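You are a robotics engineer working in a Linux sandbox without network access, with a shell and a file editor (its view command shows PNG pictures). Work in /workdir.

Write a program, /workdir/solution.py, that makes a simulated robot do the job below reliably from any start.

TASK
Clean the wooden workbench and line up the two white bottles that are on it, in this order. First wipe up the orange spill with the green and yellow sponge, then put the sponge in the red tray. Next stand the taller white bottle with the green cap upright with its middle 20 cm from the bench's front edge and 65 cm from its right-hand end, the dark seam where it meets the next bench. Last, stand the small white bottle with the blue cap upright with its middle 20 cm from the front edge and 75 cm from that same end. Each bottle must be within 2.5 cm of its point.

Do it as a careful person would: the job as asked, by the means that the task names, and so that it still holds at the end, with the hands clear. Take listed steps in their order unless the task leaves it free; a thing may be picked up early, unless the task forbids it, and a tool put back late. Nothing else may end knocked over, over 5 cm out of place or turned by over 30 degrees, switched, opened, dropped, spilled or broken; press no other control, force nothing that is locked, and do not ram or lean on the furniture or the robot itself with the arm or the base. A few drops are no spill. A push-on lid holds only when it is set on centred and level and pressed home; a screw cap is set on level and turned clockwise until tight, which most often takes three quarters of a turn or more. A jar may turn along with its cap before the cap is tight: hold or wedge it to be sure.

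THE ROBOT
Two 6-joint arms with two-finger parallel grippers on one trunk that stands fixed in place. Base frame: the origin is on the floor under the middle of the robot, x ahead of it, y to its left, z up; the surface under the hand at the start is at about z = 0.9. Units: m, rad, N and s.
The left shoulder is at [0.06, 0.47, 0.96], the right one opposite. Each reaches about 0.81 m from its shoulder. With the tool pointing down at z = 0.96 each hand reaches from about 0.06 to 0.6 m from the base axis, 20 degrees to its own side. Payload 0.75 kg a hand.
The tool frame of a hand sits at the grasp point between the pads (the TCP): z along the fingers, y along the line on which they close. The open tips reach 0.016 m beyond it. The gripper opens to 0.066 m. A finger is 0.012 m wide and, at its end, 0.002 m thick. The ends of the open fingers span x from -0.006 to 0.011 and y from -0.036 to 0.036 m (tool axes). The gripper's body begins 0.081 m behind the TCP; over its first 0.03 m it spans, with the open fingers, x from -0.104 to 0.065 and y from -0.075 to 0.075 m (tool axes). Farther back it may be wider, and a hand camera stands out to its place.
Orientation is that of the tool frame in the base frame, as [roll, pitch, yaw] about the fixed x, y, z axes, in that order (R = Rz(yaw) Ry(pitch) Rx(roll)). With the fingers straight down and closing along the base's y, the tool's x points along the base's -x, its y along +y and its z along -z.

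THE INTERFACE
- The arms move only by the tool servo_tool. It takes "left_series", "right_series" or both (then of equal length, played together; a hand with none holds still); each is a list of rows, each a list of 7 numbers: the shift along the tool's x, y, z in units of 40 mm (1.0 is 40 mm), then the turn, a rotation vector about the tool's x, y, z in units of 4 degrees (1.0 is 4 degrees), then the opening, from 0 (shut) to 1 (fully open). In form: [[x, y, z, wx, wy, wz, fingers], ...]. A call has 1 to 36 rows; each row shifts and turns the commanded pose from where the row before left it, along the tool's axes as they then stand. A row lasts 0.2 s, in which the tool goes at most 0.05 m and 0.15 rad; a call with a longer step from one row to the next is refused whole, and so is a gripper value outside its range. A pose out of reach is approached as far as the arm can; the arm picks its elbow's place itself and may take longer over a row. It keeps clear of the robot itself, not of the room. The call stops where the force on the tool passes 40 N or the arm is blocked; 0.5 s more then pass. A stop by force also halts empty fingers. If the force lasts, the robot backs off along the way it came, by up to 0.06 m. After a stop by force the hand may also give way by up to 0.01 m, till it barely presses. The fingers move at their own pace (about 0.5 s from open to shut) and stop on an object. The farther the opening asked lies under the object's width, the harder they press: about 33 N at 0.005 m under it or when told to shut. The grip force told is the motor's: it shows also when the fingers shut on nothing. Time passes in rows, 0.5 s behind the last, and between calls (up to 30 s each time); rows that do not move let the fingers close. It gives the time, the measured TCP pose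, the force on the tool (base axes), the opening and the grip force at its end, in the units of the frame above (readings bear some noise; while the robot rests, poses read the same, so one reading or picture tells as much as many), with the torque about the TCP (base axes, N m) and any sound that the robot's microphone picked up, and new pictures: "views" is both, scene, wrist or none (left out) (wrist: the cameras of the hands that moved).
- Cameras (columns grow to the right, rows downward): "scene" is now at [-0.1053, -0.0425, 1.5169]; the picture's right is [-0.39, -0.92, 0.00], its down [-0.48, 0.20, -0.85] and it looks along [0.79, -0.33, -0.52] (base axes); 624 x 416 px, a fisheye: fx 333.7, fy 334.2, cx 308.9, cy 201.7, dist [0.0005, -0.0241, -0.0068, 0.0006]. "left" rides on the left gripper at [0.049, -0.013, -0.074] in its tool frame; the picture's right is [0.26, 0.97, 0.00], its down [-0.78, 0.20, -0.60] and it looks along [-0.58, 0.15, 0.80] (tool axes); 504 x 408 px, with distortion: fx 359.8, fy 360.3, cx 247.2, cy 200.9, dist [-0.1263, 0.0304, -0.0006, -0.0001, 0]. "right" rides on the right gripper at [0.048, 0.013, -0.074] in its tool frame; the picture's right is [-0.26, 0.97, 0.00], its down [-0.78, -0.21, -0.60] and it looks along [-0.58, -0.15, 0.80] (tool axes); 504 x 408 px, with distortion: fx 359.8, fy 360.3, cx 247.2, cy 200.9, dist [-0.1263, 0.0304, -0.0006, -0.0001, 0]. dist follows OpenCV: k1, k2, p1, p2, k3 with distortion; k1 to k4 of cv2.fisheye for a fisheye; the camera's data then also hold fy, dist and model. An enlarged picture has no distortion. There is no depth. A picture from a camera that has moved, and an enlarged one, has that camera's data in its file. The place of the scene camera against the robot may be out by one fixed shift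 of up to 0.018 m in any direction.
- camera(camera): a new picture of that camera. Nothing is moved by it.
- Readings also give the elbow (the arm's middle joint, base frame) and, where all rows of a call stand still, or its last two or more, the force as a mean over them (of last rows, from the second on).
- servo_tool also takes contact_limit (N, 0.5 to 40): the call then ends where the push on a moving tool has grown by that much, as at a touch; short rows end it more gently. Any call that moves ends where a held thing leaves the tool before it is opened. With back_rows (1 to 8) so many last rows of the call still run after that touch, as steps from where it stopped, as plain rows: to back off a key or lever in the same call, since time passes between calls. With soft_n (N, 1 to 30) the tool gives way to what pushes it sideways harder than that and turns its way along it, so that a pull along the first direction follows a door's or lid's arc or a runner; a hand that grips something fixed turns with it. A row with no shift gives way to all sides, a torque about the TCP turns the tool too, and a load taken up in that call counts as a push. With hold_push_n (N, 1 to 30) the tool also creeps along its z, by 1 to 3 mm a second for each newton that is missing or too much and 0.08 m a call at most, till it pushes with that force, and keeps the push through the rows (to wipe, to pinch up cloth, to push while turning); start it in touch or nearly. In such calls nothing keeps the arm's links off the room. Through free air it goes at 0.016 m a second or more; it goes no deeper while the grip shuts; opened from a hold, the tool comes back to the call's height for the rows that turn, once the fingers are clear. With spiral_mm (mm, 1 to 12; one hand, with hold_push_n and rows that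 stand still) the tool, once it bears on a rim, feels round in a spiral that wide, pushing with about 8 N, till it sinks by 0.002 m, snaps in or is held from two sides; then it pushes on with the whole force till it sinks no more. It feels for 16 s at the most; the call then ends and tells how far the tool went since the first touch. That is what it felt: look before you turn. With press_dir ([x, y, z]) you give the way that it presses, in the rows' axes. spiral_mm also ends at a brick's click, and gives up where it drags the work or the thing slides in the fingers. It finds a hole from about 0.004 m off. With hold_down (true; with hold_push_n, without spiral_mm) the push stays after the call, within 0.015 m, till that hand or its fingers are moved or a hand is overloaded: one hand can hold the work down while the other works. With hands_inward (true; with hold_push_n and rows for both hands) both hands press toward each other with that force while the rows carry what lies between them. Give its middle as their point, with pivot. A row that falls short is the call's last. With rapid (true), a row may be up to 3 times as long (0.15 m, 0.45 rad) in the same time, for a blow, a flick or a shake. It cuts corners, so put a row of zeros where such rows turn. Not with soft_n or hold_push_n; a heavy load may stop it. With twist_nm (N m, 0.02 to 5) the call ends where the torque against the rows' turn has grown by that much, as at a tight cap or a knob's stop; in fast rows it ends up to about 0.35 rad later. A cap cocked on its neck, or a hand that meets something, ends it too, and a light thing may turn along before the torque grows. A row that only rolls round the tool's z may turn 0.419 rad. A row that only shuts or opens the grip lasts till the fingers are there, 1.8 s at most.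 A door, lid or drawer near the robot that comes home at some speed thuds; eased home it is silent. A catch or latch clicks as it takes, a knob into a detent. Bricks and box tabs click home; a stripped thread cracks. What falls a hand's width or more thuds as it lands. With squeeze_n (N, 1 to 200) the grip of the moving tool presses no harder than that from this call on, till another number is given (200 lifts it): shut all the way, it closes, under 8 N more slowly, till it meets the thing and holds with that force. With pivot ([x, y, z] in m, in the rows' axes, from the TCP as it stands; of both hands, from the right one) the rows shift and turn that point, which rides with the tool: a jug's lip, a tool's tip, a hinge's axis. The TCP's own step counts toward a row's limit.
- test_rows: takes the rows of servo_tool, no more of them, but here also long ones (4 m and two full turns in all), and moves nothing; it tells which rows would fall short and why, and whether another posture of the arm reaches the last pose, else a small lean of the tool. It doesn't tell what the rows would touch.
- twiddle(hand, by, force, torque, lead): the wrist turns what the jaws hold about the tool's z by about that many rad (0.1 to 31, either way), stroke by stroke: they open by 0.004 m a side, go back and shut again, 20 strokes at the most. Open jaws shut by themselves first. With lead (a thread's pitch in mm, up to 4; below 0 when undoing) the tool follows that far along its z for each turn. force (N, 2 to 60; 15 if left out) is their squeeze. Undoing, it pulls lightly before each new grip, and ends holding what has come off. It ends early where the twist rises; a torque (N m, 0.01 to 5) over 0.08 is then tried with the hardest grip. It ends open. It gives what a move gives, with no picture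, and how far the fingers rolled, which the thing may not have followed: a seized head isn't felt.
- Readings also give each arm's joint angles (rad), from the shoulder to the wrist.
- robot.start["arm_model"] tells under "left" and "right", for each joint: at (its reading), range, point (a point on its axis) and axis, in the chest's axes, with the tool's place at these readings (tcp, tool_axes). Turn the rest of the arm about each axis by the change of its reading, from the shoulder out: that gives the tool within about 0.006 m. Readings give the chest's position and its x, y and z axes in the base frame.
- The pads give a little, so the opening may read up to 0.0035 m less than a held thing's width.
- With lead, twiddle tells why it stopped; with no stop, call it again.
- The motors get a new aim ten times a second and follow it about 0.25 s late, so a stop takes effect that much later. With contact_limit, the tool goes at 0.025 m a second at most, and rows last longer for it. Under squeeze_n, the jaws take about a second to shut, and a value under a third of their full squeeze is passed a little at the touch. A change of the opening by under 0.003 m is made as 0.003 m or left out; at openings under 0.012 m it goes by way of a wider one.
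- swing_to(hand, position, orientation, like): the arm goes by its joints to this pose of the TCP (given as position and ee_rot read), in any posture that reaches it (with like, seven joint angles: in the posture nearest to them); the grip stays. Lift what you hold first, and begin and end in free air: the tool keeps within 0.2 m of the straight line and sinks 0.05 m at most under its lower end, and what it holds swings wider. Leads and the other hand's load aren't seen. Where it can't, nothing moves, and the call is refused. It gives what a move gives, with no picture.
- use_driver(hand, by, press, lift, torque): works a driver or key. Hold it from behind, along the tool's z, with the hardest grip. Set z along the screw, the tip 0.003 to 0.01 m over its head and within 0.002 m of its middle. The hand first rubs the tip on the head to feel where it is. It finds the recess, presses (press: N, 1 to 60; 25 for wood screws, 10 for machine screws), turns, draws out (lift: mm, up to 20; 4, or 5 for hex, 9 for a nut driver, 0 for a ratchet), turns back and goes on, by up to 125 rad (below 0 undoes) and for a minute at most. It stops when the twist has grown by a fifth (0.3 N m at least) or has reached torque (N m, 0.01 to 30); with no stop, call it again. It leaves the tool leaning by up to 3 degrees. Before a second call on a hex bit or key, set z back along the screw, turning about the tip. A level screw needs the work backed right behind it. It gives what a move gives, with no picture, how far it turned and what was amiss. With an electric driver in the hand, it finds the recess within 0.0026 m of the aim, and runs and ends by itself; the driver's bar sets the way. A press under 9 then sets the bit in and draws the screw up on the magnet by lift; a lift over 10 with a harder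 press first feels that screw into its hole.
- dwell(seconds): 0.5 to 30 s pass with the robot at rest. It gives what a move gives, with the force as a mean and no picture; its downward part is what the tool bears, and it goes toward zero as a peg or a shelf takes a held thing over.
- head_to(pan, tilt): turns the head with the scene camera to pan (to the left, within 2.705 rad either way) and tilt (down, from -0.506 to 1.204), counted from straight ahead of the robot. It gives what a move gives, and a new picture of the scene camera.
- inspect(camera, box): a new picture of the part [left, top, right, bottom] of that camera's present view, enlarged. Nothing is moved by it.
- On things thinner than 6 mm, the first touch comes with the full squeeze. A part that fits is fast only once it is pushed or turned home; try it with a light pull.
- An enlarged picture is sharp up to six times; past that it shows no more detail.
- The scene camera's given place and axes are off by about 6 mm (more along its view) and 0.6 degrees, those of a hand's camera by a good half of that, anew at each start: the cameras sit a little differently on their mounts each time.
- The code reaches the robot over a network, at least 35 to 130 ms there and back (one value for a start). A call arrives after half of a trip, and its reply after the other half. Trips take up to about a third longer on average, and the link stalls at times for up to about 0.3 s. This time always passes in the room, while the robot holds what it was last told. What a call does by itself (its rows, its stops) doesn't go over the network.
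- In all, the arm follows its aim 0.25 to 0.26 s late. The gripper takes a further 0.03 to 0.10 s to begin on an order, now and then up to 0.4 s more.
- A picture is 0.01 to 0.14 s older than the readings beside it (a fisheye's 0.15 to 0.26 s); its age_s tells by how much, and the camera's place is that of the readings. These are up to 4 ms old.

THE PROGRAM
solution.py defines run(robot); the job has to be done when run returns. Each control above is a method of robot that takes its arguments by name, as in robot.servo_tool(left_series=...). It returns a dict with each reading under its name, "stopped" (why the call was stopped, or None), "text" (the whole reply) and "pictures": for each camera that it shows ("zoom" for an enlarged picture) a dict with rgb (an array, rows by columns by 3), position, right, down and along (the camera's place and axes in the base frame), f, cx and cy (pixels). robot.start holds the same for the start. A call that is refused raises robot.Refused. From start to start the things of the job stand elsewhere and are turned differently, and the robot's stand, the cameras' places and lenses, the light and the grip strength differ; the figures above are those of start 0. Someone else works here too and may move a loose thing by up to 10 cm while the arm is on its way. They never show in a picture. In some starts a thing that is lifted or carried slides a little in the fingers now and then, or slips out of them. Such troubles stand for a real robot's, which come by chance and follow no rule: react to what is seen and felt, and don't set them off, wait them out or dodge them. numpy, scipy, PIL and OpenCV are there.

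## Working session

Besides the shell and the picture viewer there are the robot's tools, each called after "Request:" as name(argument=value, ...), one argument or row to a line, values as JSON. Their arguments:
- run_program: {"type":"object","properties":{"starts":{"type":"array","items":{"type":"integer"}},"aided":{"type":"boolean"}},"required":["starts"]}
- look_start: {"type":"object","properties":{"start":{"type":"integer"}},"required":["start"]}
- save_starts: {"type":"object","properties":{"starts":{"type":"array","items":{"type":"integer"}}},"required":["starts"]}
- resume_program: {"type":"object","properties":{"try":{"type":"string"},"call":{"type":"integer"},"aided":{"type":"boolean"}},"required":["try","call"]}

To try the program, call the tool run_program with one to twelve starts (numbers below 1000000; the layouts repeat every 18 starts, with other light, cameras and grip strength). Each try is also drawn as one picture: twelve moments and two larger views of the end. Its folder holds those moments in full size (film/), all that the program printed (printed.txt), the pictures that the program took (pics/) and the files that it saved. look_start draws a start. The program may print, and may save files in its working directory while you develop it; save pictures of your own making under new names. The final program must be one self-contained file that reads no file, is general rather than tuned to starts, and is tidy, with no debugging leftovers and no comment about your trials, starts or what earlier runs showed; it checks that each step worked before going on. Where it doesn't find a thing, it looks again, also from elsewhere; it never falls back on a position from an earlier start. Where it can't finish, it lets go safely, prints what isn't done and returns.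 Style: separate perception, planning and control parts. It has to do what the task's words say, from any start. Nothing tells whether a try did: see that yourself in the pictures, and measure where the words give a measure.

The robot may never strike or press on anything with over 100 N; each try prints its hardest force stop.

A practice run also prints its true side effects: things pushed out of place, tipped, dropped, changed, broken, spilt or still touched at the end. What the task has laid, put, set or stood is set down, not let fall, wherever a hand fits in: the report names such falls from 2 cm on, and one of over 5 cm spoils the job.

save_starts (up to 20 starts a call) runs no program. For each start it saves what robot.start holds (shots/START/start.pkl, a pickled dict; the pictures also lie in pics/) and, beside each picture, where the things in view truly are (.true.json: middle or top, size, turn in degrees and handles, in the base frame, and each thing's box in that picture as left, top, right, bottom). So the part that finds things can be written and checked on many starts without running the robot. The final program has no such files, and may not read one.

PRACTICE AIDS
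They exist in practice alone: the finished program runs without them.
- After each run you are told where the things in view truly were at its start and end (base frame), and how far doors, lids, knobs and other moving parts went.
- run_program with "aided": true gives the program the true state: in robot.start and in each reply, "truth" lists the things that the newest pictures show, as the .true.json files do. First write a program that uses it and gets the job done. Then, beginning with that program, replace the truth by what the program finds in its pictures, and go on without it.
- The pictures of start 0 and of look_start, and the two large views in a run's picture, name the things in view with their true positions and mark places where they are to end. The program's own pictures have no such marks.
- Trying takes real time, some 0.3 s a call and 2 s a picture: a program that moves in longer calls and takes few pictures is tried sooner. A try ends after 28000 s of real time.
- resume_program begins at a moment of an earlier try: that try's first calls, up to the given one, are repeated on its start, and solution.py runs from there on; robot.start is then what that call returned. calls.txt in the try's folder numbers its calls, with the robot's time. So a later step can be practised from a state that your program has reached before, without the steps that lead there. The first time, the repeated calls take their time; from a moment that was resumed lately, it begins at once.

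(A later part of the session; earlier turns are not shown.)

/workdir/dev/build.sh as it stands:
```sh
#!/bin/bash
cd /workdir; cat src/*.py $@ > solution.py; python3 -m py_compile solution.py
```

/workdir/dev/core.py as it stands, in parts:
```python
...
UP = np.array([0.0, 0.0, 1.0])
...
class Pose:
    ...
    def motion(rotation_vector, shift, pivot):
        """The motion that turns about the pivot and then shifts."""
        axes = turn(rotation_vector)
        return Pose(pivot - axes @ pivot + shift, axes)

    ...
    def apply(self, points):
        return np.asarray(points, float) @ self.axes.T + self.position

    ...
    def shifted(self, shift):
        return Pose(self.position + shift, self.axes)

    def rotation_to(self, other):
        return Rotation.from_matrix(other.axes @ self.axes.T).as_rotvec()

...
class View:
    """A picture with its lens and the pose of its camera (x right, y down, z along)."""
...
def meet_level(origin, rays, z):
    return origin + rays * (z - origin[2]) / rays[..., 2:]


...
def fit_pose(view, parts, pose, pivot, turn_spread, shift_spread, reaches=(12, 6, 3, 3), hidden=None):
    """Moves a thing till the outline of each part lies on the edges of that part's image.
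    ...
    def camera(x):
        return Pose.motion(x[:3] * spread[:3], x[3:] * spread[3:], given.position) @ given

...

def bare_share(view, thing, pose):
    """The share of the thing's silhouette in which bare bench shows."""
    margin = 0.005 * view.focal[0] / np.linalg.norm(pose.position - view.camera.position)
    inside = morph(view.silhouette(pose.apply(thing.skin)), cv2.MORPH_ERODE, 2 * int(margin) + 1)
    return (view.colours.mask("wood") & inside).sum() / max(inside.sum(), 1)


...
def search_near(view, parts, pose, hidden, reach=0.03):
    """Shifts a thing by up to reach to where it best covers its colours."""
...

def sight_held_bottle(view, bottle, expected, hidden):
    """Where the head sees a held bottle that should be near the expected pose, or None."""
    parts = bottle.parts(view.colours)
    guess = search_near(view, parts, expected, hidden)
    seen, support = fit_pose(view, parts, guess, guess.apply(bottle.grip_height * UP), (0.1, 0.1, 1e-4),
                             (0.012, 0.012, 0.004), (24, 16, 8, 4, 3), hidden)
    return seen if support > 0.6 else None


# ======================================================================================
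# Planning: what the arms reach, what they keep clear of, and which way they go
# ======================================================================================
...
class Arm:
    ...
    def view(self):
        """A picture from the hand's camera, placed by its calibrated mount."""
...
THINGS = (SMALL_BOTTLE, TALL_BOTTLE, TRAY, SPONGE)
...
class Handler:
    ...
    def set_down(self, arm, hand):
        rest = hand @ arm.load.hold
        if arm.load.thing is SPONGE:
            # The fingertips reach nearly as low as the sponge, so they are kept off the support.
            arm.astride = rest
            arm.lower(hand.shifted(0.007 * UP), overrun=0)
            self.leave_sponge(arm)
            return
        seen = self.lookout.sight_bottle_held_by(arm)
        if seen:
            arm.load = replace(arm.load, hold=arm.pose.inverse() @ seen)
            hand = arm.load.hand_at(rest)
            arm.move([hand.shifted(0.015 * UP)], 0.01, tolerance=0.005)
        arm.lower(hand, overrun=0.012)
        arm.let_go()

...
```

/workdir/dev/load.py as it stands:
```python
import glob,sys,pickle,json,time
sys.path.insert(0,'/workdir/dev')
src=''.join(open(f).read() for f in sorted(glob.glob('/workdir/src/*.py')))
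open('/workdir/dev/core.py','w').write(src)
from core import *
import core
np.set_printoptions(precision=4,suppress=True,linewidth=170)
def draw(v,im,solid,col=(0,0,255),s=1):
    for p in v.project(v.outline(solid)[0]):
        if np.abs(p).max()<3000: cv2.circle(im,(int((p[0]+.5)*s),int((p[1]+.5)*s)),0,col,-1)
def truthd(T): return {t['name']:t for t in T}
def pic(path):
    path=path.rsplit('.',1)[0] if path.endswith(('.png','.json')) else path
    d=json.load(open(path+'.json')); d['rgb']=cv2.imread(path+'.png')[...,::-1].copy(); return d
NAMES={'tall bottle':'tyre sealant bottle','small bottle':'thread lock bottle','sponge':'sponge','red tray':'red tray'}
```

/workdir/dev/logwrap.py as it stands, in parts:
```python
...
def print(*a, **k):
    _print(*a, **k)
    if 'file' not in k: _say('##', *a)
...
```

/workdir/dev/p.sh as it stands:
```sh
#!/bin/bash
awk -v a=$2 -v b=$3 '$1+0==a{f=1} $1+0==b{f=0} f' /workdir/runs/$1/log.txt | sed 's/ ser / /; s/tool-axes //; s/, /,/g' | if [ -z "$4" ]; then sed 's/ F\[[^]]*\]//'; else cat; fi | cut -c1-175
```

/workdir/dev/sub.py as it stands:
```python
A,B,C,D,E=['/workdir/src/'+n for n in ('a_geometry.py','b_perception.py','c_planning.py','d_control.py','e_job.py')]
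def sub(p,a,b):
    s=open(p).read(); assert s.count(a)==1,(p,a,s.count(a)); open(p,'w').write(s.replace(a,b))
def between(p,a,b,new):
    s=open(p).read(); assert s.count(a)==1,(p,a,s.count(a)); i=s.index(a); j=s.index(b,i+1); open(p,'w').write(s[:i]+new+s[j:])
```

View /workdir/dev/v.png

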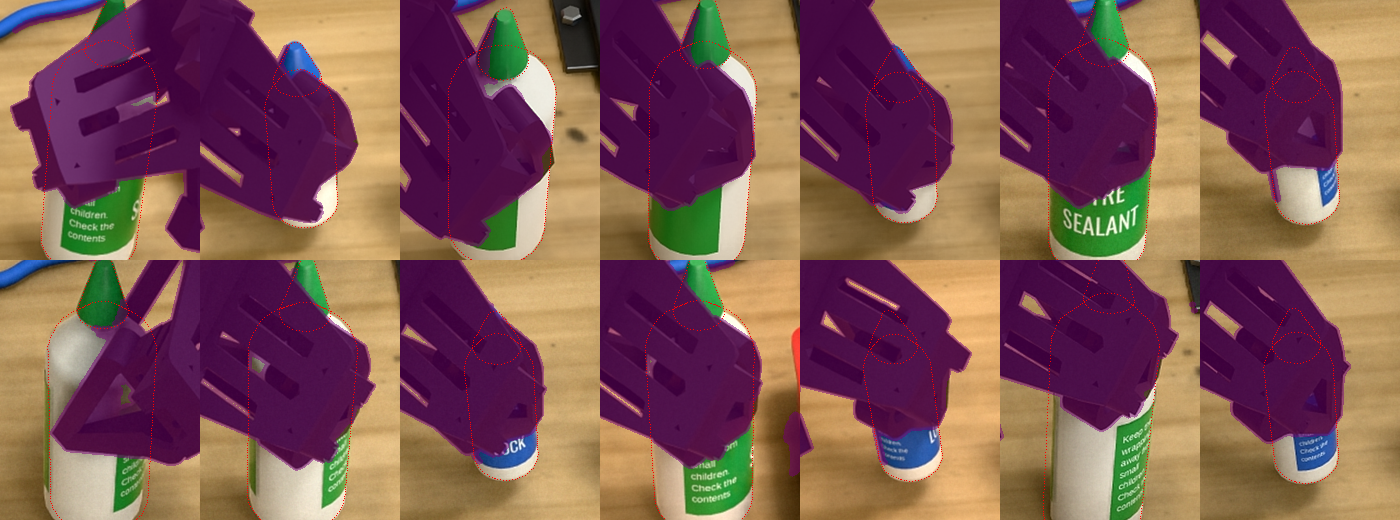

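```bash
cd /workdir; dev/p.sh 031_start45 70 105 | cut -c1-170; dev/p.sh 031_start39 81 90 F | cut -c1-170
```

```text
70 ins zoom<survey
71 ins zoom<survey
72 ins zoom<survey
    survey {'small': ([0.432,0.195],0),'tall ': ([0.491,0.167],0),'red t': ([0.528,-0.35],0),'spong': ([0.533,-0.352],0)} corner [0.2685,-0.7337]
73 ins zoom<find_residue
74 move<reach_for l4 t90 p[0.324,0.364,1.115] g0.066/0.0
75 move<reach_for l5 t92 p[0.381,0.268,1.081] g0.066/0.0
76 move<reach_for l4 t93 p[0.436,0.179,1.046] g0.066/0.0
77 move<reach_for l1 t94 p[0.437,0.177,1.023] g0.066/0.0
78 ins zoom<notice_moves
79 cam view<sight
    sight tall bottle shift [-2.1,-3.3,-2.4] turn [0.1,-0.8,-0.7] in-tool [45.6,-2.4,123.9] corr [0.0,0.0,0.0] [0.0,0.0,0.0]
80 move<reach_for l2 t95 p[0.455,0.172,1.001] g0.066/0.0
81 move<reach_for l1 t96 p[0.456,0.171,1.001] g0.066/0.1
82 move<reach_for l1 t97 p[0.454,0.172,1.004] g0.066/0.1
83 cam view<sight
    sight tall bottle shift [1.8,-0.0,-0.0] turn [-0.1,0.7,-0.7] in-tool [48.5,0.7,96.8] corr [0.4,2.6,3.1] [-0.1,0.8,0.7]
84 reach_for<take l5 t98 p[0.488,0.166,0.974] g0.066/0.0
85 set_fingers<grip l2 t100 p[0.489,0.166,0.974] g0.044/25.5 | tall  [0.49,0.169,0.965] 0
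86 rise<take l2 t101 p[0.489,0.165,0.987] g0.044/25.1 | tall  [0.49,0.169,0.978] 0
87 rise<take l1 t102 p[0.489,0.165,0.994] g0.044/25.4 | tall  [0.49,0.168,0.985] 0
88 move<bring l4 t104 p[0.484,0.096,1.002] g0.045/26.4 | tall  [0.489,0.098,0.966] 2
89 move<bring l5 t105 p[0.479,0.022,1.002] g0.045/26.0 | tall  [0.484,0.023,0.966] 2
90 move<bring l4 t107 p[0.472,-0.05,1.002] g0.045/25.9 | tall  [0.477,-0.05,0.966] 2
91 move<bring l3 t108 p[0.468,-0.086,1.001] g0.045/25.9 | tall  [0.473,-0.086,0.966] 1
92 ins zoom<notice_moves
93 ins zoom<sight_bottle_held_by
    held tall bottle NONE
94 lower<set_down l3 t109 p[0.468,-0.086,1.001] g0.045/26.1 | tall  [0.473,-0.086,0.965] 1
95 lower<set_down l3 t111 p[0.467,-0.085,1.001] g0.045/25.9 | tall  [0.472,-0.085,0.965] 1
96 lower<set_down l3 t112 p[0.467,-0.084,1.001] g0.045/26.0 | tall  [0.471,-0.085,0.965] 1
97 lower<set_down l3 t113 p[0.467,-0.084,1.0] g0.044/26.2 | tall  [0.471,-0.084,0.965] 0
98 set_fingers<let_go l2 t114 p[0.462,-0.082,0.967] g0.066/0.1 | tall  [0.472,-0.084,0.965] 0
99 park<clear_hands l6 t116 p[0.427,-0.042,1.026] g0.066/0.1
100 park<clear_hands l4 t117 p[0.425,-0.041,1.123] g0.066/0.0
101 park<clear_hands l16 t121 p[0.288,0.398,1.15] g0.066/0.1
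102 park<clear_hands l3 t122 p[0.268,0.452,1.152] g0.066/0.1
103 ins zoom<survey
104 ins zoom<survey
81 set_fingers<grip l2 t104 p[0.44,0.194,0.988] F[2.7,-0.5,0.0] g0.045/32.8 | tall  [0.432,0.192,0.965] 0
82 rise<take l2 t105 p[0.442,0.193,1.005] F[1.1,-0.5,-10.3] g0.045/32.2 | tall  [0.435,0.191,0.982] 1
83 move<bring l4 t106 p[0.458,0.125,1.009] F[-16.4,8.6,-3.8] g0.045/32.9 | tall  [0.451,0.122,0.986] 3
84 move<bring l5 t108 p[0.479,0.052,1.008] F[-16.2,10.6,-1.7] g0.045/33.1 | tall  [0.471,0.046,0.988] 5
85 move<bring l4 t109 p[0.449,-0.017,1.002] F[0.6,0.2,-7.2] g0.045/32.8 | tall  [0.439,-0.025,0.988] 7
86 move<bring l4 t110 p[0.418,-0.084,1.014] F[-11.8,18.3,-4.9] g0.045/32.9 | tall  [0.407,-0.095,1.006] 10
87 move<bring l1 t111 p[0.419,-0.083,1.009] F[13.3,-18.4,1.6] g0.045/32.6 | tall  [0.408,-0.094,1.002] 10
88 ins zoom<notice_moves
89 ins zoom<sight_bottle_held_by
    held tall bottle shift [6.5,-14.9,1.4] lean [-7.4,2.4] err [21.1,-7.0,-14.5] true tilt 10
```

```bash
cd /workdir/dev; cat > /tmp/ed.py <<'EOF'
import sys; sys.path.insert(0,'/workdir/dev')
from sub import *
s=open(B).read()
i=s.index('def sight_held_bottle')
s=s[:i].rstrip('\n')+'\n'
open(B,'w').write(s)
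sub(B,'''def bare_share(view, thing, pose):''','''def sight_held_bottle(view, bottle, expected, hidden):
    """The expected pose of a held bottle, leant about its grip as the head sees it lean; or None."""
    parts, grip = bottle.parts(view.colours), expected.apply(bottle.grip_height * UP)
    ray = search_near(view, parts, expected, hidden).apply(bottle.grip_height * UP) - view.camera.position
    point = meet_level(view.camera.position, ray, grip[2])
    seen, support = fit_pose(view, parts, expected.shifted(point - grip), point, (0.04, 0.02, 1e-4),
                             (0.012, 0.012, 1e-4), (24, 16, 8, 4, 3), hidden)
    return Pose.motion(expected.rotation_to(seen), 0, grip) @ expected if support > 0.6 else None


def bare_share(view, thing, pose):''')
sub(E,'''        if seen:
            arm.load = replace''','''        if seen and seen.lean > 0.06:
            arm.load = replace''')
EOF
python3 /tmp/ed.py; cat > t22.py <<'EOF'
from load import *
import glob
TH={t.name:t for t in THINGS}
for d in sorted(glob.glob(f'/workdir/runs/{sys.argv[1]}_*')):
    for e in pickle.load(open(d+'/sights.pkl','rb')):
        if not e['thing'].startswith('held'): continue
        b=TH[e['thing'][5:]]; v=View(e['pic']); ex=Pose(*e['expected']); tr=np.array(e['truth']['centre']); mid=b.height/2*UP
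        out=f"{d[-2:]} {b.name[:5]} tilt {e['truth']['tilt']:2d} exp {np.round((ex.apply(mid)-tr)*1000).tolist()} {np.round(np.degrees(ex.axes[:2,2])).tolist()}"
        s=sight_held_bottle(v,b,ex,e['hidden'])
        print(out, s and np.round(np.degrees(s.axes[:2,2])).tolist())
EOF
python3 t22.py 031; cat exp7.py | head -60; cat ev.py
```

```text
17 tall  tilt  1 exp [5.0, -1.0, 1.0] [-0.0, -0.0] [0.0, -1.0]
17 small tilt  1 exp [4.0, -2.0, -1.0] [0.0, -0.0] [-0.0, 0.0]
39 tall  tilt 10 exp [15.0, 8.0, -16.0] [-1.0, -0.0] [-7.0, 2.0]
39 tall  tilt  0 exp [3.0, -3.0, 1.0] [0.0, -0.0] [0.0, -0.0]
39 small tilt  1 exp [1.0, -3.0, 2.0] [-1.0, 0.0] [-1.0, -1.0]
42 tall  tilt  1 exp [-3.0, -8.0, 1.0] [-0.0, 0.0] [-1.0, -1.0]
42 small tilt  2 exp [2.0, -3.0, 1.0] [-0.0, 0.0] [-0.0, -1.0]
43 tall  tilt  0 exp [-1.0, -1.0, -2.0] [0.0, -0.0] [1.0, 1.0]
43 tall  tilt  0 exp [-1.0, -2.0, 1.0] [-0.0, 0.0] [-0.0, -0.0]
43 small tilt  1 exp [-0.0, -1.0, -2.0] [0.0, -0.0] [-0.0, -1.0]
44 tall  tilt  3 exp [-0.0, -4.0, 0.0] [-0.0, 0.0] [-2.0, -2.0]
44 small tilt  0 exp [2.0, -1.0, 0.0] [-0.0, -0.0] [-0.0, -2.0]
45 tall  tilt  1 exp [-2.0, -0.0, 26.0] [-0.0, 1.0] None
45 small tilt  0 exp [2.0, -3.0, -1.0] [-0.0, -0.0] [-0.0, 0.0]

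def run(robot):
    import pickle
    st=dict(robot.start); st.setdefault('arm_model', pickle.loads(MODEL)); robot.start=st
    arm=Arm(robot,'right')
    p0=arm.pose
    def show(tag):
        t=[t for t in arm.reading['truth'] if t['name']=='sponge'][0]
        print(tag,'hand',np.round((arm.pose.position-p0.position)*1000,1),'turn',np.round(np.degrees(p0.rotation_to(arm.pose)),1),'gap',arm.gap,arm._read('grip_force'),t['centre'],t['top_z'])
    show('start'); print(np.round(p0.axes,2)); arm.view(); robot.inspect(camera='scene',box=[260,20,380,120])
    arm.reading=robot.dwell(seconds=8); show('dwell')
    for g in (0.04,0.028,0.015):
        arm.set_fingers(g); show(g); arm.set_fingers(0.066); show('open'); arm.reading=robot.dwell(seconds=2); show('dwell')
    arm.view()
import sys,re,glob,ast,numpy as np
# lists noteworthy events of the logs of a run
for d in sorted(sum((glob.glob(f'/workdir/runs/{a}*') for a in sys.argv[1:]),[]),key=lambda d:(d.split('/')[-1][:3],int(d.split('start')[-1]))):
    print('==',d.split('/')[-1]); last={}; released=False
    for line in open(d+'/log.txt'):
        line=line.rstrip().replace(', ',',')
        if line.startswith(('##','    held')): print('  ',line); continue
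        if 'sight' in line and line.startswith('  '):
            if 'NONE' in line: print('  ',line.strip())
            else:
                sh=np.array(ast.literal_eval(re.search(r'shift (\[.*?\])',line).group(1))); tu=np.array(ast.literal_eval(re.search(r'turn (\[.*?\])',line).group(1)))
                first='corr [0.0,0.0,0.0]' in line
                if np.linalg.norm(sh)>(20 if first else 6) or np.linalg.norm(tu)>(9 if first else 5): print('  ',line.strip()[:110])
            continue
        parts=line.split(' | '); head=parts[0]; notes=[]
        if 'STOP' in head and 'held thing' not in head: notes.append(head[head.index('STOP'):][:90])
        if 'SOUND' in head: notes.append(head[head.index('SOUND'):])
        m=re.search(r'F(\[.*?\])',head)
        if m and np.linalg.norm(ast.literal_eval(m.group(1)))>37: notes.append('F'+m.group(1))
        g=re.search(r'g([\d.]+)/([\d.]+)',head); holding=g and float(g.group(2))>2
        for p in parts[1:]:
            name=p[:5]; c=np.array(ast.literal_eval(re.search(r'(\[.*?\])',p).group(1))); x=float(p.split()[-1]) if p.split()[-1]!='None' else 0
            mv=np.linalg.norm(c-last[name]) if name in last else np.nan; last[name]=c
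            if name=='red t' and not mv<0.003: notes.append(p)
            if name in('tall ','small') and (x>4 or (not holding and not mv<0.004)): notes.append(p)
            if name=='spong' and (x-c[2]>0.0235 or (not holding and not mv<0.006 and 'straddle' not in head)): notes.append(p)
        if notes: print('  ',' '.join(head.split()[:4]),'|',' | '.join(notes))
```

```bash
cd /workdir; dev/build.sh dev/logwrap.py; python3 -c "import solution"
```

```text
(no output)
```

Request:
run_program(
  starts=[46,47,48,49,50,51,52,54],
  aided=true,
)

```text
start 46: the program ran to its end; ended at 161 s after 133 calls; force stops 0; side effects: none; picture: runs/032_start46/film.png
truly, at the start (base frame, m): sponge middle [0.405, -0.148, 0.916]; red tray middle [0.447, -0.337, 0.922], turned 167.0 degrees; tyre sealant bottle middle [0.441, 0.126, 0.965], turned 99.0 degrees; tyre bench top top [0.368, 0.02, 0.9], turned -90.0 degrees; thread lock bottle middle [0.261, 0.155, 0.945], turned -34.0 degrees; tube patch middle [0.3, -0.32, 0.901], turned 90.0 degrees; tube patch middle [0.32, -0.36, 0.901], turned 90.0 degrees; tube patch middle [0.3, -0.4, 0.901], turned 90.0 degrees; air hose middle [0.637, 0.043, 0.912]; half-filled inner tube middle [0.4, -0.58, 0.915], turned 130.0 degrees; rubber mallet middle [0.545, 0.32, 0.929], turned 90.0 degrees
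truly, at the end (base frame, m): sponge middle [0.462, -0.344, 0.92]; red tray middle [0.447, -0.337, 0.922], turned 167.0 degrees; tyre sealant bottle middle [0.419, -0.079, 0.965], turned 103.0 degrees; tyre bench top top [0.368, 0.02, 0.9], turned -90.0 degrees; thread lock bottle middle [0.42, 0.02, 0.945], turned -29.0 degrees; half-filled inner tube middle [0.4, -0.58, 0.915], turned 130.0 degrees; tube patch middle [0.3, -0.4, 0.901], turned 90.0 degrees; scooter wheel middle [0.37, 0.62, 0.925], turned -70.0 degrees; tube patch middle [0.32, -0.36, 0.901], turned 90.0 degrees; tube patch middle [0.3, -0.32, 0.901], turned 90.0 degrees; rubber mallet middle [0.545, 0.32, 0.929], turned 90.0 degrees; patch press start button middle [0.593, -0.6, 0.93], slid to -0.0 (shut 0.0, open 0.003); patch press power switch middle [0.58, -0.655, 0.924], turned to -0.0 degrees (shut 0.0, open 50.0); half-filled inner tube middle [0.36, -0.85, 0.915], turned 130.0 degrees
truly, parts that move: patch press start button slides from 0 (shut) to 3 (open) mm: -0 at the start, -0 to -0 on the way, -0 at the end; patch press power switch turns from 0 (shut) to 50 (open) degrees: -0 at the start, -0 to -0 on the way, -0 at the end; tyre inflator vent button slides from 0 (shut) to 3 (open) mm: -0 at the start, -0 to -0 on the way, -0 at the end; tyre inflator fill button slides from 0 (shut) to 3 (open) mm: -0 at the start, -0 to -0 on the way, -0 at the end; tyre inflator pressure dial turns from 0 (shut) to 120 (open) degrees: -0 at the start, -0 to -0 on the way, -0 at the end; bead breaker lever turns from 0 (shut) to 70 (open) degrees: -0 at the start, -0 to -0 on the way, -0 at the end; compressor power switch turns from 0 (shut) to 50 (open) degrees: -0 at the start, -0 to -0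 on the way, -0 at the end
The job is done.

start 47: the program ran to its end; ended at 164 s after 137 calls; force stops 1, the hardest at 40 N; side effects: none; picture: runs/032_start47/film.png
truly, at the start (base frame, m): sponge middle [0.282, -0.176, 0.916]; red tray middle [0.456, -0.243, 0.922], turned -107.0 degrees; tyre sealant bottle middle [0.422, 0.122, 0.965], turned -136.0 degrees; tyre bench top top [0.368, 0.02, 0.9], turned -90.0 degrees; thread lock bottle middle [0.321, 0.107, 0.945], turned 114.0 degrees; tube patch middle [0.3, -0.32, 0.901], turned 90.0 degrees; tube patch middle [0.32, -0.36, 0.901], turned 90.0 degrees; tube patch middle [0.3, -0.4, 0.901], turned 90.0 degrees; air hose middle [0.637, 0.043, 0.912]; air chuck middle [0.71, -0.085, 0.957], turned -90.0 degrees; rubber mallet middle [0.545, 0.32, 0.929], turned 90.0 degrees
truly, at the end (base frame, m): sponge middle [0.453, -0.255, 0.92]; red tray middle [0.456, -0.243, 0.922], turned -107.0 degrees; tyre sealant bottle middle [0.418, -0.081, 0.965], turned -137.0 degrees; tyre bench top top [0.368, 0.02, 0.9], turned -90.0 degrees; thread lock bottle middle [0.419, 0.017, 0.945], turned 116.0 degrees; half-filled inner tube middle [0.4, -0.58, 0.915], turned 130.0 degrees; tube patch middle [0.3, -0.4, 0.901], turned 90.0 degrees; scooter wheel middle [0.37, 0.62, 0.925], turned -70.0 degrees; tube patch middle [0.32, -0.36, 0.901], turned 90.0 degrees; tube patch middle [0.3, -0.32, 0.901], turned 90.0 degrees; rubber mallet middle [0.545, 0.32, 0.929], turned 90.0 degrees; patch press start button middle [0.593, -0.6, 0.93], slid to -0.0 (shut 0.0, open 0.003); patch press power switch middle [0.58, -0.655, 0.924], turned to -0.0 degrees (shut 0.0, open 50.0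); half-filled inner tube middle [0.36, -0.85, 0.915], turned 130.0 degrees
truly, parts that move: patch press start button slides from 0 (shut) to 3 (open) mm: -0 at the start, -0 to -0 on the way, -0 at the end; patch press power switch turns from 0 (shut) to 50 (open) degrees: -0 at the start, -0 to -0 on the way, -0 at the end; tyre inflator vent button slides from 0 (shut) to 3 (open) mm: -0 at the start, -0 to -0 on the way, -0 at the end; tyre inflator fill button slides from 0 (shut) to 3 (open) mm: -0 at the start, -0 to -0 on the way, -0 at the end; tyre inflator pressure dial turns from 0 (shut) to 120 (open) degrees: -0 at the start, -0 to -0 on the way, -0 at the end; bead breaker lever turns from 0 (shut) to 70 (open) degrees: -0 at the start, -0 to -0 on the way, -0 at the end; compressor power switch turns from 0 (shut) to 50 (open) degrees: -0 at the start, -0 to -0 on the way, -0 at the end
The job is done.

start 48: the program ran to its end; ended at 163 s after 135 calls; force stops 1, the hardest at 40 N; side effects: none; picture: runs/032_start48/film.png
truly, at the start (base frame, m): sponge middle [0.26, -0.168, 0.916]; red tray middle [0.438, -0.292, 0.922], turned 86.0 degrees; tyre sealant bottle middle [0.445, 0.058, 0.965], turned -90.0 degrees; tyre bench top top [0.368, -0.03, 0.9], turned -90.0 degrees; thread lock bottle middle [0.309, 0.077, 0.945], turned 145.0 degrees; tube patch middle [0.3, -0.37, 0.901], turned 90.0 degrees; tube patch middle [0.32, -0.41, 0.901], turned 90.0 degrees; tube patch middle [0.3, -0.45, 0.901], turned 90.0 degrees; half-filled inner tube middle [0.4, -0.63, 0.915], turned 130.0 degrees; air hose middle [0.637, -0.007, 0.912]; air chuck middle [0.71, -0.135, 0.957], turned -90.0 degrees; rubber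 mallet middle [0.545, 0.27, 0.929], turned 90.0 degrees
truly, at the end (base frame, m): sponge middle [0.437, -0.303, 0.92]; red tray middle [0.438, -0.292, 0.922], turned 86.0 degrees; tyre sealant bottle middle [0.424, -0.129, 0.965], turned -117.0 degrees; tyre bench top top [0.368, -0.03, 0.9], turned -90.0 degrees; thread lock bottle middle [0.42, -0.031, 0.945], turned 145.0 degrees; tube patch middle [0.3, -0.45, 0.901], turned 90.0 degrees; scooter wheel middle [0.37, 0.57, 0.925], turned -70.0 degrees; tube patch middle [0.32, -0.41, 0.901], turned 90.0 degrees; half-filled inner tube middle [0.4, -0.63, 0.915], turned 130.0 degrees; tube patch middle [0.3, -0.37, 0.901], turned 90.0 degrees; rubber mallet middle [0.545, 0.27, 0.929], turned 90.0 degrees; patch press start button middle [0.593, -0.65, 0.93], slid to -0.0 (shut 0.0, open 0.003); patch press power switch middle [0.58, -0.705, 0.924], turned to -0.0 degrees (shut 0.0, open 50.0)
truly, parts that move: patch press start button slides from 0 (shut) to 3 (open) mm: -0 at the start, -0 to -0 on the way, -0 at the end; patch press power switch turns from 0 (shut) to 50 (open) degrees: -0 at the start, -0 to -0 on the way, -0 at the end; tyre inflator vent button slides from 0 (shut) to 3 (open) mm: -0 at the start, -0 to -0 on the way, -0 at the end; tyre inflator fill button slides from 0 (shut) to 3 (open) mm: -0 at the start, -0 to -0 on the way, -0 at the end; tyre inflator pressure dial turns from 0 (shut) to 120 (open) degrees: -0 at the start, -0 to -0 on the way, -0 at the end; bead breaker lever turns from 0 (shut) to 70 (open) degrees: -0 at the start, -0 to -0 on the way, -0 at the end; compressor power switch turns from 0 (shut) to 50 (open) degrees: -0 at the start, -0 to -0 on the way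, -0 at the end
The job is done.

start 49: the program ran to its end; ended at 154 s after 133 calls; force stops 0; side effects: none; picture: runs/032_start49/film.png
truly, at the start (base frame, m): sponge middle [0.268, -0.129, 0.916]; red tray middle [0.459, -0.304, 0.922], turned -109.0 degrees; tyre sealant bottle middle [0.438, 0.204, 0.965], turned 57.0 degrees; tyre bench top top [0.368, 0.02, 0.9], turned -90.0 degrees; thread lock bottle middle [0.292, 0.17, 0.945], turned 67.0 degrees; tube patch middle [0.3, -0.32, 0.901], turned 90.0 degrees; tube patch middle [0.32, -0.36, 0.901], turned 90.0 degrees; tube patch middle [0.3, -0.4, 0.901], turned 90.0 degrees; air hose middle [0.637, 0.043, 0.912]
truly, at the end (base frame, m): sponge middle [0.46, -0.315, 0.92]; red tray middle [0.459, -0.304, 0.922], turned -109.0 degrees; tyre sealant bottle middle [0.422, -0.081, 0.965], turned 11.0 degrees; tyre bench top top [0.368, 0.02, 0.9], turned -90.0 degrees; thread lock bottle middle [0.42, 0.018, 0.945], turned 53.0 degrees; half-filled inner tube middle [0.4, -0.58, 0.915], turned 130.0 degrees; tube patch middle [0.3, -0.4, 0.901], turned 90.0 degrees; scooter wheel middle [0.37, 0.62, 0.925], turned -70.0 degrees; tube patch middle [0.32, -0.36, 0.901], turned 90.0 degrees; tube patch middle [0.3, -0.32, 0.901], turned 90.0 degrees; rubber mallet middle [0.545, 0.32, 0.929], turned 90.0 degrees; patch press start button middle [0.593, -0.6, 0.93], slid to -0.0 (shut 0.0, open 0.003); patch press power switch middle [0.58, -0.655, 0.924], turned to -0.0 degrees (shut 0.0, open 50.0); half-filled inner tube middle [0.36, -0.85, 0.915], turned 130.0 degrees
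truly, parts that move: patch press start button slides from 0 (shut) to 3 (open) mm: -0 at the start, -0 to -0 on the way, -0 at the end; patch press power switch turns from 0 (shut) to 50 (open) degrees: -0 at the start, -0 to -0 on the way, -0 at the end; tyre inflator vent button slides from 0 (shut) to 3 (open) mm: -0 at the start, -0 to -0 on the way, -0 at the end; tyre inflator fill button slides from 0 (shut) to 3 (open) mm: -0 at the start, -0 to -0 on the way, -0 at the end; tyre inflator pressure dial turns from 0 (shut) to 120 (open) degrees: -0 at the start, -0 to -0 on the way, -0 at the end; bead breaker lever turns from 0 (shut) to 70 (open) degrees: -0 at the start, -0 to -0 on the way, -0 at the end; compressor power switch turns from 0 (shut) to 50 (open) degrees: -0 at the start, -0 to -0 on the way, -0 at the end
The job is done.

start 50: the program ran to its end; ended at 170 s after 143 calls; force stops 1, the hardest at 40 N; side effects: none; picture: runs/032_start50/film.png
truly, at the start (base frame, m): sponge middle [0.272, -0.129, 0.916]; red tray middle [0.442, -0.328, 0.922], turned -161.0 degrees; tyre sealant bottle middle [0.428, 0.133, 0.965], turned -65.0 degrees; tyre bench top top [0.368, 0.02, 0.9], turned -90.0 degrees; thread lock bottle middle [0.292, 0.114, 0.945], turned -82.0 degrees; tube patch middle [0.3, -0.32, 0.901], turned 90.0 degrees; tube patch middle [0.32, -0.36, 0.901], turned 90.0 degrees; tube patch middle [0.3, -0.4, 0.901], turned 90.0 degrees; air hose middle [0.637, 0.043, 0.912]; air chuck middle [0.71, -0.085, 0.957], turned -90.0 degrees
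truly, at the end (base frame, m): sponge middle [0.429, -0.334, 0.92]; red tray middle [0.442, -0.33, 0.922], turned -161.0 degrees; tyre sealant bottle middle [0.422, -0.082, 0.965], turned -61.0 degrees; tyre bench top top [0.368, 0.02, 0.9], turned -90.0 degrees; thread lock bottle middle [0.42, 0.016, 0.945], turned -83.0 degrees; tube patch middle [0.3, -0.4, 0.901], turned 90.0 degrees; half-filled inner tube middle [0.4, -0.58, 0.915], turned 130.0 degrees; scooter wheel middle [0.37, 0.62, 0.925], turned -70.0 degrees; tube patch middle [0.32, -0.36, 0.901], turned 90.0 degrees; tube patch middle [0.3, -0.32, 0.901], turned 90.0 degrees; rubber mallet middle [0.545, 0.32, 0.929], turned 90.0 degrees; patch press start button middle [0.593, -0.6, 0.93], slid to -0.0 (shut 0.0, open 0.003); patch press power switch middle [0.58, -0.655, 0.924], turned to -0.0 degrees (shut 0.0, open 50.0); half-filled inner tube middle [0.36, -0.85, 0.915], turned 130.0 degrees
truly, parts that move: patch press start button slides from 0 (shut) to 3 (open) mm: -0 at the start, -0 to -0 on the way, -0 at the end; patch press power switch turns from 0 (shut) to 50 (open) degrees: -0 at the start, -0 to -0 on the way, -0 at the end; tyre inflator vent button slides from 0 (shut) to 3 (open) mm: -0 at the start, -0 to -0 on the way, -0 at the end; tyre inflator fill button slides from 0 (shut) to 3 (open) mm: -0 at the start, -0 to -0 on the way, -0 at the end; tyre inflator pressure dial turns from 0 (shut) to 120 (open) degrees: -0 at the start, -0 to -0 on the way, -0 at the end; bead breaker lever turns from 0 (shut) to 70 (open) degrees: -0 at the start, -0 to -0 on the way, -0 at the end; compressor power switch turns from 0 (shut) to 50 (open) degrees: -0 at the start, -0 to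 -0 on the way, -0 at the end
The job is done.

start 51: the program ran to its end; ended at 153 s after 131 calls; force stops 0; side effects: none; picture: runs/032_start51/film.png
truly, at the start (base frame, m): sponge middle [0.313, -0.24, 0.916]; red tray middle [0.457, -0.224, 0.922], turned 85.0 degrees; tyre sealant bottle middle [0.474, 0.118, 0.965], turned -84.0 degrees; tyre bench top top [0.368, 0.02, 0.9], turned -90.0 degrees; thread lock bottle middle [0.39, 0.141, 0.945], turned -27.0 degrees; tube patch middle [0.3, -0.32, 0.901], turned 90.0 degrees; tube patch middle [0.32, -0.36, 0.901], turned 90.0 degrees; tube patch middle [0.3, -0.4, 0.901], turned 90.0 degrees; air hose middle [0.637, 0.043, 0.912]; half-filled inner tube middle [0.4, -0.58, 0.915], turned 130.0 degrees; rubber mallet middle [0.545, 0.32, 0.929], turned 90.0 degrees
truly, at the end (base frame, m): sponge middle [0.454, -0.24, 0.92]; red tray middle [0.457, -0.224, 0.922], turned 85.0 degrees; tyre sealant bottle middle [0.421, -0.085, 0.965], turned -48.0 degrees; tyre bench top top [0.368, 0.02, 0.9], turned -90.0 degrees; thread lock bottle middle [0.419, 0.017, 0.945], turned -31.0 degrees; half-filled inner tube middle [0.4, -0.58, 0.915], turned 130.0 degrees; tube patch middle [0.3, -0.4, 0.901], turned 90.0 degrees; scooter wheel middle [0.37, 0.62, 0.925], turned -70.0 degrees; tube patch middle [0.32, -0.36, 0.901], turned 90.0 degrees; tube patch middle [0.3, -0.32, 0.901], turned 90.0 degrees; rubber mallet middle [0.545, 0.32, 0.929], turned 90.0 degrees; patch press start button middle [0.593, -0.6, 0.93], slid to -0.0 (shut 0.0, open 0.003); patch press power switch middle [0.58, -0.655, 0.924], turned to -0.0 degrees (shut 0.0, open 50.0); half-filled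 inner tube middle [0.36, -0.85, 0.915], turned 130.0 degrees
truly, parts that move: patch press start button slides from 0 (shut) to 3 (open) mm: -0 at the start, -0 to -0 on the way, -0 at the end; patch press power switch turns from 0 (shut) to 50 (open) degrees: -0 at the start, -0 to -0 on the way, -0 at the end; tyre inflator vent button slides from 0 (shut) to 3 (open) mm: -0 at the start, -0 to -0 on the way, -0 at the end; tyre inflator fill button slides from 0 (shut) to 3 (open) mm: -0 at the start, -0 to -0 on the way, -0 at the end; tyre inflator pressure dial turns from 0 (shut) to 120 (open) degrees: -0 at the start, -0 to -0 on the way, -0 at the end; bead breaker lever turns from 0 (shut) to 70 (open) degrees: -0 at the start, -0 to -0 on the way, -0 at the end; compressor power switch turns from 0 (shut) to 50 (open) degrees: -0 at the start, -0 to -0 on the way, -0 at the end; compressor drain valve turns from 0 (shut) to 90 (open) degrees: -0 at the start, -0 to -0 on the way, -0 at the end
The job is done.

start 52: the program ran to its end; ended at 160 s after 133 calls; force stops 1, the hardest at 40 N; side effects: none; picture: runs/032_start52/film.png
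truly, at the start (base frame, m): sponge middle [0.329, -0.211, 0.916]; red tray middle [0.476, -0.302, 0.922], turned 91.0 degrees; tyre sealant bottle middle [0.447, 0.028, 0.965], turned -124.0 degrees; tyre bench top top [0.368, -0.03, 0.9], turned -90.0 degrees; thread lock bottle middle [0.377, 0.068, 0.945], turned -97.0 degrees; tube patch middle [0.3, -0.37, 0.901], turned 90.0 degrees; tube patch middle [0.32, -0.41, 0.901], turned 90.0 degrees; tube patch middle [0.3, -0.45, 0.901], turned 90.0 degrees; air hose middle [0.637, -0.007, 0.912]; air chuck middle [0.71, -0.135, 0.957], turned -90.0 degrees; rubber mallet middle [0.545, 0.27, 0.929], turned 90.0 degrees; half-filled inner tube middle [0.4, -0.63, 0.915], turned 130.0 degrees
truly, at the end (base frame, m): sponge middle [0.474, -0.313, 0.92]; red tray middle [0.476, -0.302, 0.922], turned 91.0 degrees; tyre sealant bottle middle [0.424, -0.13, 0.965], turned -173.0 degrees; tyre bench top top [0.368, -0.03, 0.9], turned -90.0 degrees; thread lock bottle middle [0.419, -0.03, 0.945], turned -87.0 degrees; tube patch middle [0.3, -0.45, 0.901], turned 90.0 degrees; scooter wheel middle [0.37, 0.57, 0.925], turned -70.0 degrees; tube patch middle [0.32, -0.41, 0.901], turned 90.0 degrees; half-filled inner tube middle [0.4, -0.63, 0.915], turned 130.0 degrees; tube patch middle [0.3, -0.37, 0.901], turned 90.0 degrees; rubber mallet middle [0.545, 0.27, 0.929], turned 90.0 degrees; patch press start button middle [0.593, -0.65, 0.93], slid to -0.0 (shut 0.0, open 0.003); patch press power switch middle [0.58, -0.705, 0.924], turned to -0.0 degrees (shut 0.0, open 50.0)
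truly, parts that move: patch press start button slides from 0 (shut) to 3 (open) mm: -0 at the start, -0 to -0 on the way, -0 at the end; patch press power switch turns from 0 (shut) to 50 (open) degrees: -0 at the start, -0 to -0 on the way, -0 at the end; tyre inflator vent button slides from 0 (shut) to 3 (open) mm: -0 at the start, -0 to -0 on the way, -0 at the end; tyre inflator fill button slides from 0 (shut) to 3 (open) mm: -0 at the start, -0 to -0 on the way, -0 at the end; tyre inflator pressure dial turns from 0 (shut) to 120 (open) degrees: -0 at the start, -0 to -0 on the way, -0 at the end; bead breaker lever turns from 0 (shut) to 70 (open) degrees: -0 at the start, -0 to -0 on the way, -0 at the end; compressor power switch turns from 0 (shut) to 50 (open) degrees: -0 at the start, -0 to -0 on the way, -0 at the end; compressor drain valve turns from 0 (shut) to 90 (open) degrees: -0 at the start, -0 to -0 on the way, -0 at the end
The job is done.

start 54: the program ran to its end; ended at 168 s after 134 calls; force stops 1, the hardest at 40 N; side effects: none; picture: runs/032_start54/film.png
truly, at the start (base frame, m): sponge middle [0.308, -0.208, 0.916]; red tray middle [0.498, -0.268, 0.922], turned 81.0 degrees; tyre sealant bottle middle [0.475, 0.054, 0.965], turned -173.0 degrees; tyre bench top top [0.418, -0.03, 0.9], turned -90.0 degrees; thread lock bottle middle [0.338, 0.041, 0.945], turned -64.0 degrees; tube patch middle [0.35, -0.37, 0.901], turned 90.0 degrees; tube patch middle [0.37, -0.41, 0.901], turned 90.0 degrees; tube patch middle [0.35, -0.45, 0.901], turned 90.0 degrees; air hose middle [0.687, -0.007, 0.912]; half-filled inner tube middle [0.45, -0.63, 0.915], turned 130.0 degrees
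truly, at the end (base frame, m): sponge middle [0.498, -0.279, 0.92]; red tray middle [0.498, -0.268, 0.922], turned 81.0 degrees; tyre sealant bottle middle [0.469, -0.133, 0.965], turned -162.0 degrees; tyre bench top top [0.418, -0.03, 0.9], turned -90.0 degrees; thread lock bottle middle [0.472, -0.029, 0.945], turned -78.0 degrees; tube patch middle [0.35, -0.45, 0.901], turned 90.0 degrees; tube patch middle [0.37, -0.41, 0.901], turned 90.0 degrees; scooter wheel middle [0.42, 0.57, 0.925], turned -70.0 degrees; tube patch middle [0.35, -0.37, 0.901], turned 90.0 degrees; half-filled inner tube middle [0.45, -0.63, 0.915], turned 130.0 degrees; rubber mallet middle [0.595, 0.27, 0.929], turned 90.0 degrees
truly, parts that move: patch press start button slides from 0 (shut) to 3 (open) mm: -0 at the start, -0 to -0 on the way, -0 at the end; tyre inflator vent button slides from 0 (shut) to 3 (open) mm: -0 at the start, -0 to -0 on the way, -0 at the end; tyre inflator fill button slides from 0 (shut) to 3 (open) mm: -0 at the start, -0 to -0 on the way, -0 at the end; tyre inflator pressure dial turns from 0 (shut) to 120 (open) degrees: -0 at the start, -0 to -0 on the way, -0 at the end; bead breaker lever turns from 0 (shut) to 70 (open) degrees: -0 at the start, -0 to -0 on the way, -0 at the end
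The job is done.
```

```bash
cd /workdir; cp -r src dev/src_032; python3 dev/ev.py 032 | cut -c1-130 | grep -v "job is done"
```

```text
== 032_start46
   54 ser set_fingers<let_go r2 | spong [0.463,-0.343,0.92] 0.936
       held tall bottle NONE
       held small bottle shift [-0.0,0.0,0.0] lean [0.3,-0.8] err [0.6,-2.0,-0.5] true tilt 1
== 032_start47
   89 ser move<bring l1 | F[17.6,-22.3,25.6]
       held tall bottle NONE
   93 ser lower<set_down l3 | STOP stopped in row 3 (left hand): the force on the tool passed its limit at 40 N (the rea
       held small bottle shift [0.0,0.0,0.0] lean [-0.2,-1.5] err [4.4,-1.6,-0.4] true tilt 1
== 032_start48
   38 ser rub<rub_over r16 | STOP stopped in row 15 (right hand): the force on the tool passed its limit at 40 N (the r
       held tall bottle shift [0.1,0.0,0.0] lean [-1.0,-1.2] err [-3.1,0.1,-2.8] true tilt 2
       held small bottle shift [0.0,0.0,0.0] lean [0.2,-1.7] err [0.3,0.6,0.8] true tilt 1
== 032_start49
       held tall bottle shift [-0.0,0.1,0.0] lean [0.4,-1.1] err [2.3,-1.9,1.5] true tilt 1
   sight small bottle tool-axes shift [4.5,-1.1,-9.0] turn [1.2,2.6,-0.6] in-tool [28.6,-0.6,76.9] corr [-1.3,0.9
       held small bottle shift [0.0,0.0,0.0] lean [-0.3,-0.1] err [2.9,-0.4,1.1] true tilt 1
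== 032_start50
   44 ser rub<rub_over r16 | STOP stopped in row 15 (right hand): the force on the tool passed its limit at 40 N (the r
   60 ser set_fingers<let_go r2 | red t [0.442,-0.329,0.922] 0
   sight sponge tool-axes shift [-0.3,-5.6,-0.1] turn [5.9,-1.4,1.1] in-tool [35.8,-7.2,53.5] corr [-2.4,-0.1,-5.
       held tall bottle shift [-0.0,0.1,0.0] lean [0.4,-1.3] err [0.7,-0.0,-0.3] true tilt 1
       held small bottle shift [0.0,0.0,0.0] lean [0.1,-0.8] err [0.1,0.1,-0.3] true tilt 0
== 032_start51
   sight sponge tool-axes shift [2.7,-6.4,-1.1] turn [1.9,0.2,2.4] in-tool [29.6,-5.2,52.6] corr [-2.6,-7.8,1.0] 
       held tall bottle shift [0.0,-0.1,0.0] lean [-0.8,0.9] err [2.1,0.1,-4.0] true tilt 3
       held small bottle shift [-0.0,-0.0,-0.0] lean [-0.3,-1.9] err [1.5,-1.6,-0.3] true tilt 0
== 032_start52
   41 ser rub<rub_over r10 | STOP stopped in row 7 (right hand): the force on the tool passed its limit at 40 N (the re
   57 ser move<leave_sponge r4 | spong [0.474,-0.314,0.923] 0.941
       held tall bottle shift [0.1,-0.1,0.0] lean [-0.9,1.1] err [-4.4,-2.2,0.8] true tilt 1
       held small bottle shift [0.0,0.0,0.0] lean [-0.8,0.8] err [-0.4,-4.0,-1.5] true tilt 1
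== 032_start54
   39 ser rub<rub_over r16 | STOP stopped in row 16 (right hand): the force on the tool passed its limit at 40 N (the r
   sight sponge tool-axes shift [6.1,-3.2,1.0] turn [2.9,1.6,2.3] in-tool [33.6,-1.4,55.2] corr [1.4,-1.3,-1.9] [
       held tall bottle shift [0.0,-0.0,-0.0] lean [0.3,0.0] err [2.6,1.2,3.2] true tilt 1
       held small bottle shift [0.0,0.0,0.0] lean [-1.6,-1.1] err [-1.7,-5.3,2.6] true tilt 1
```

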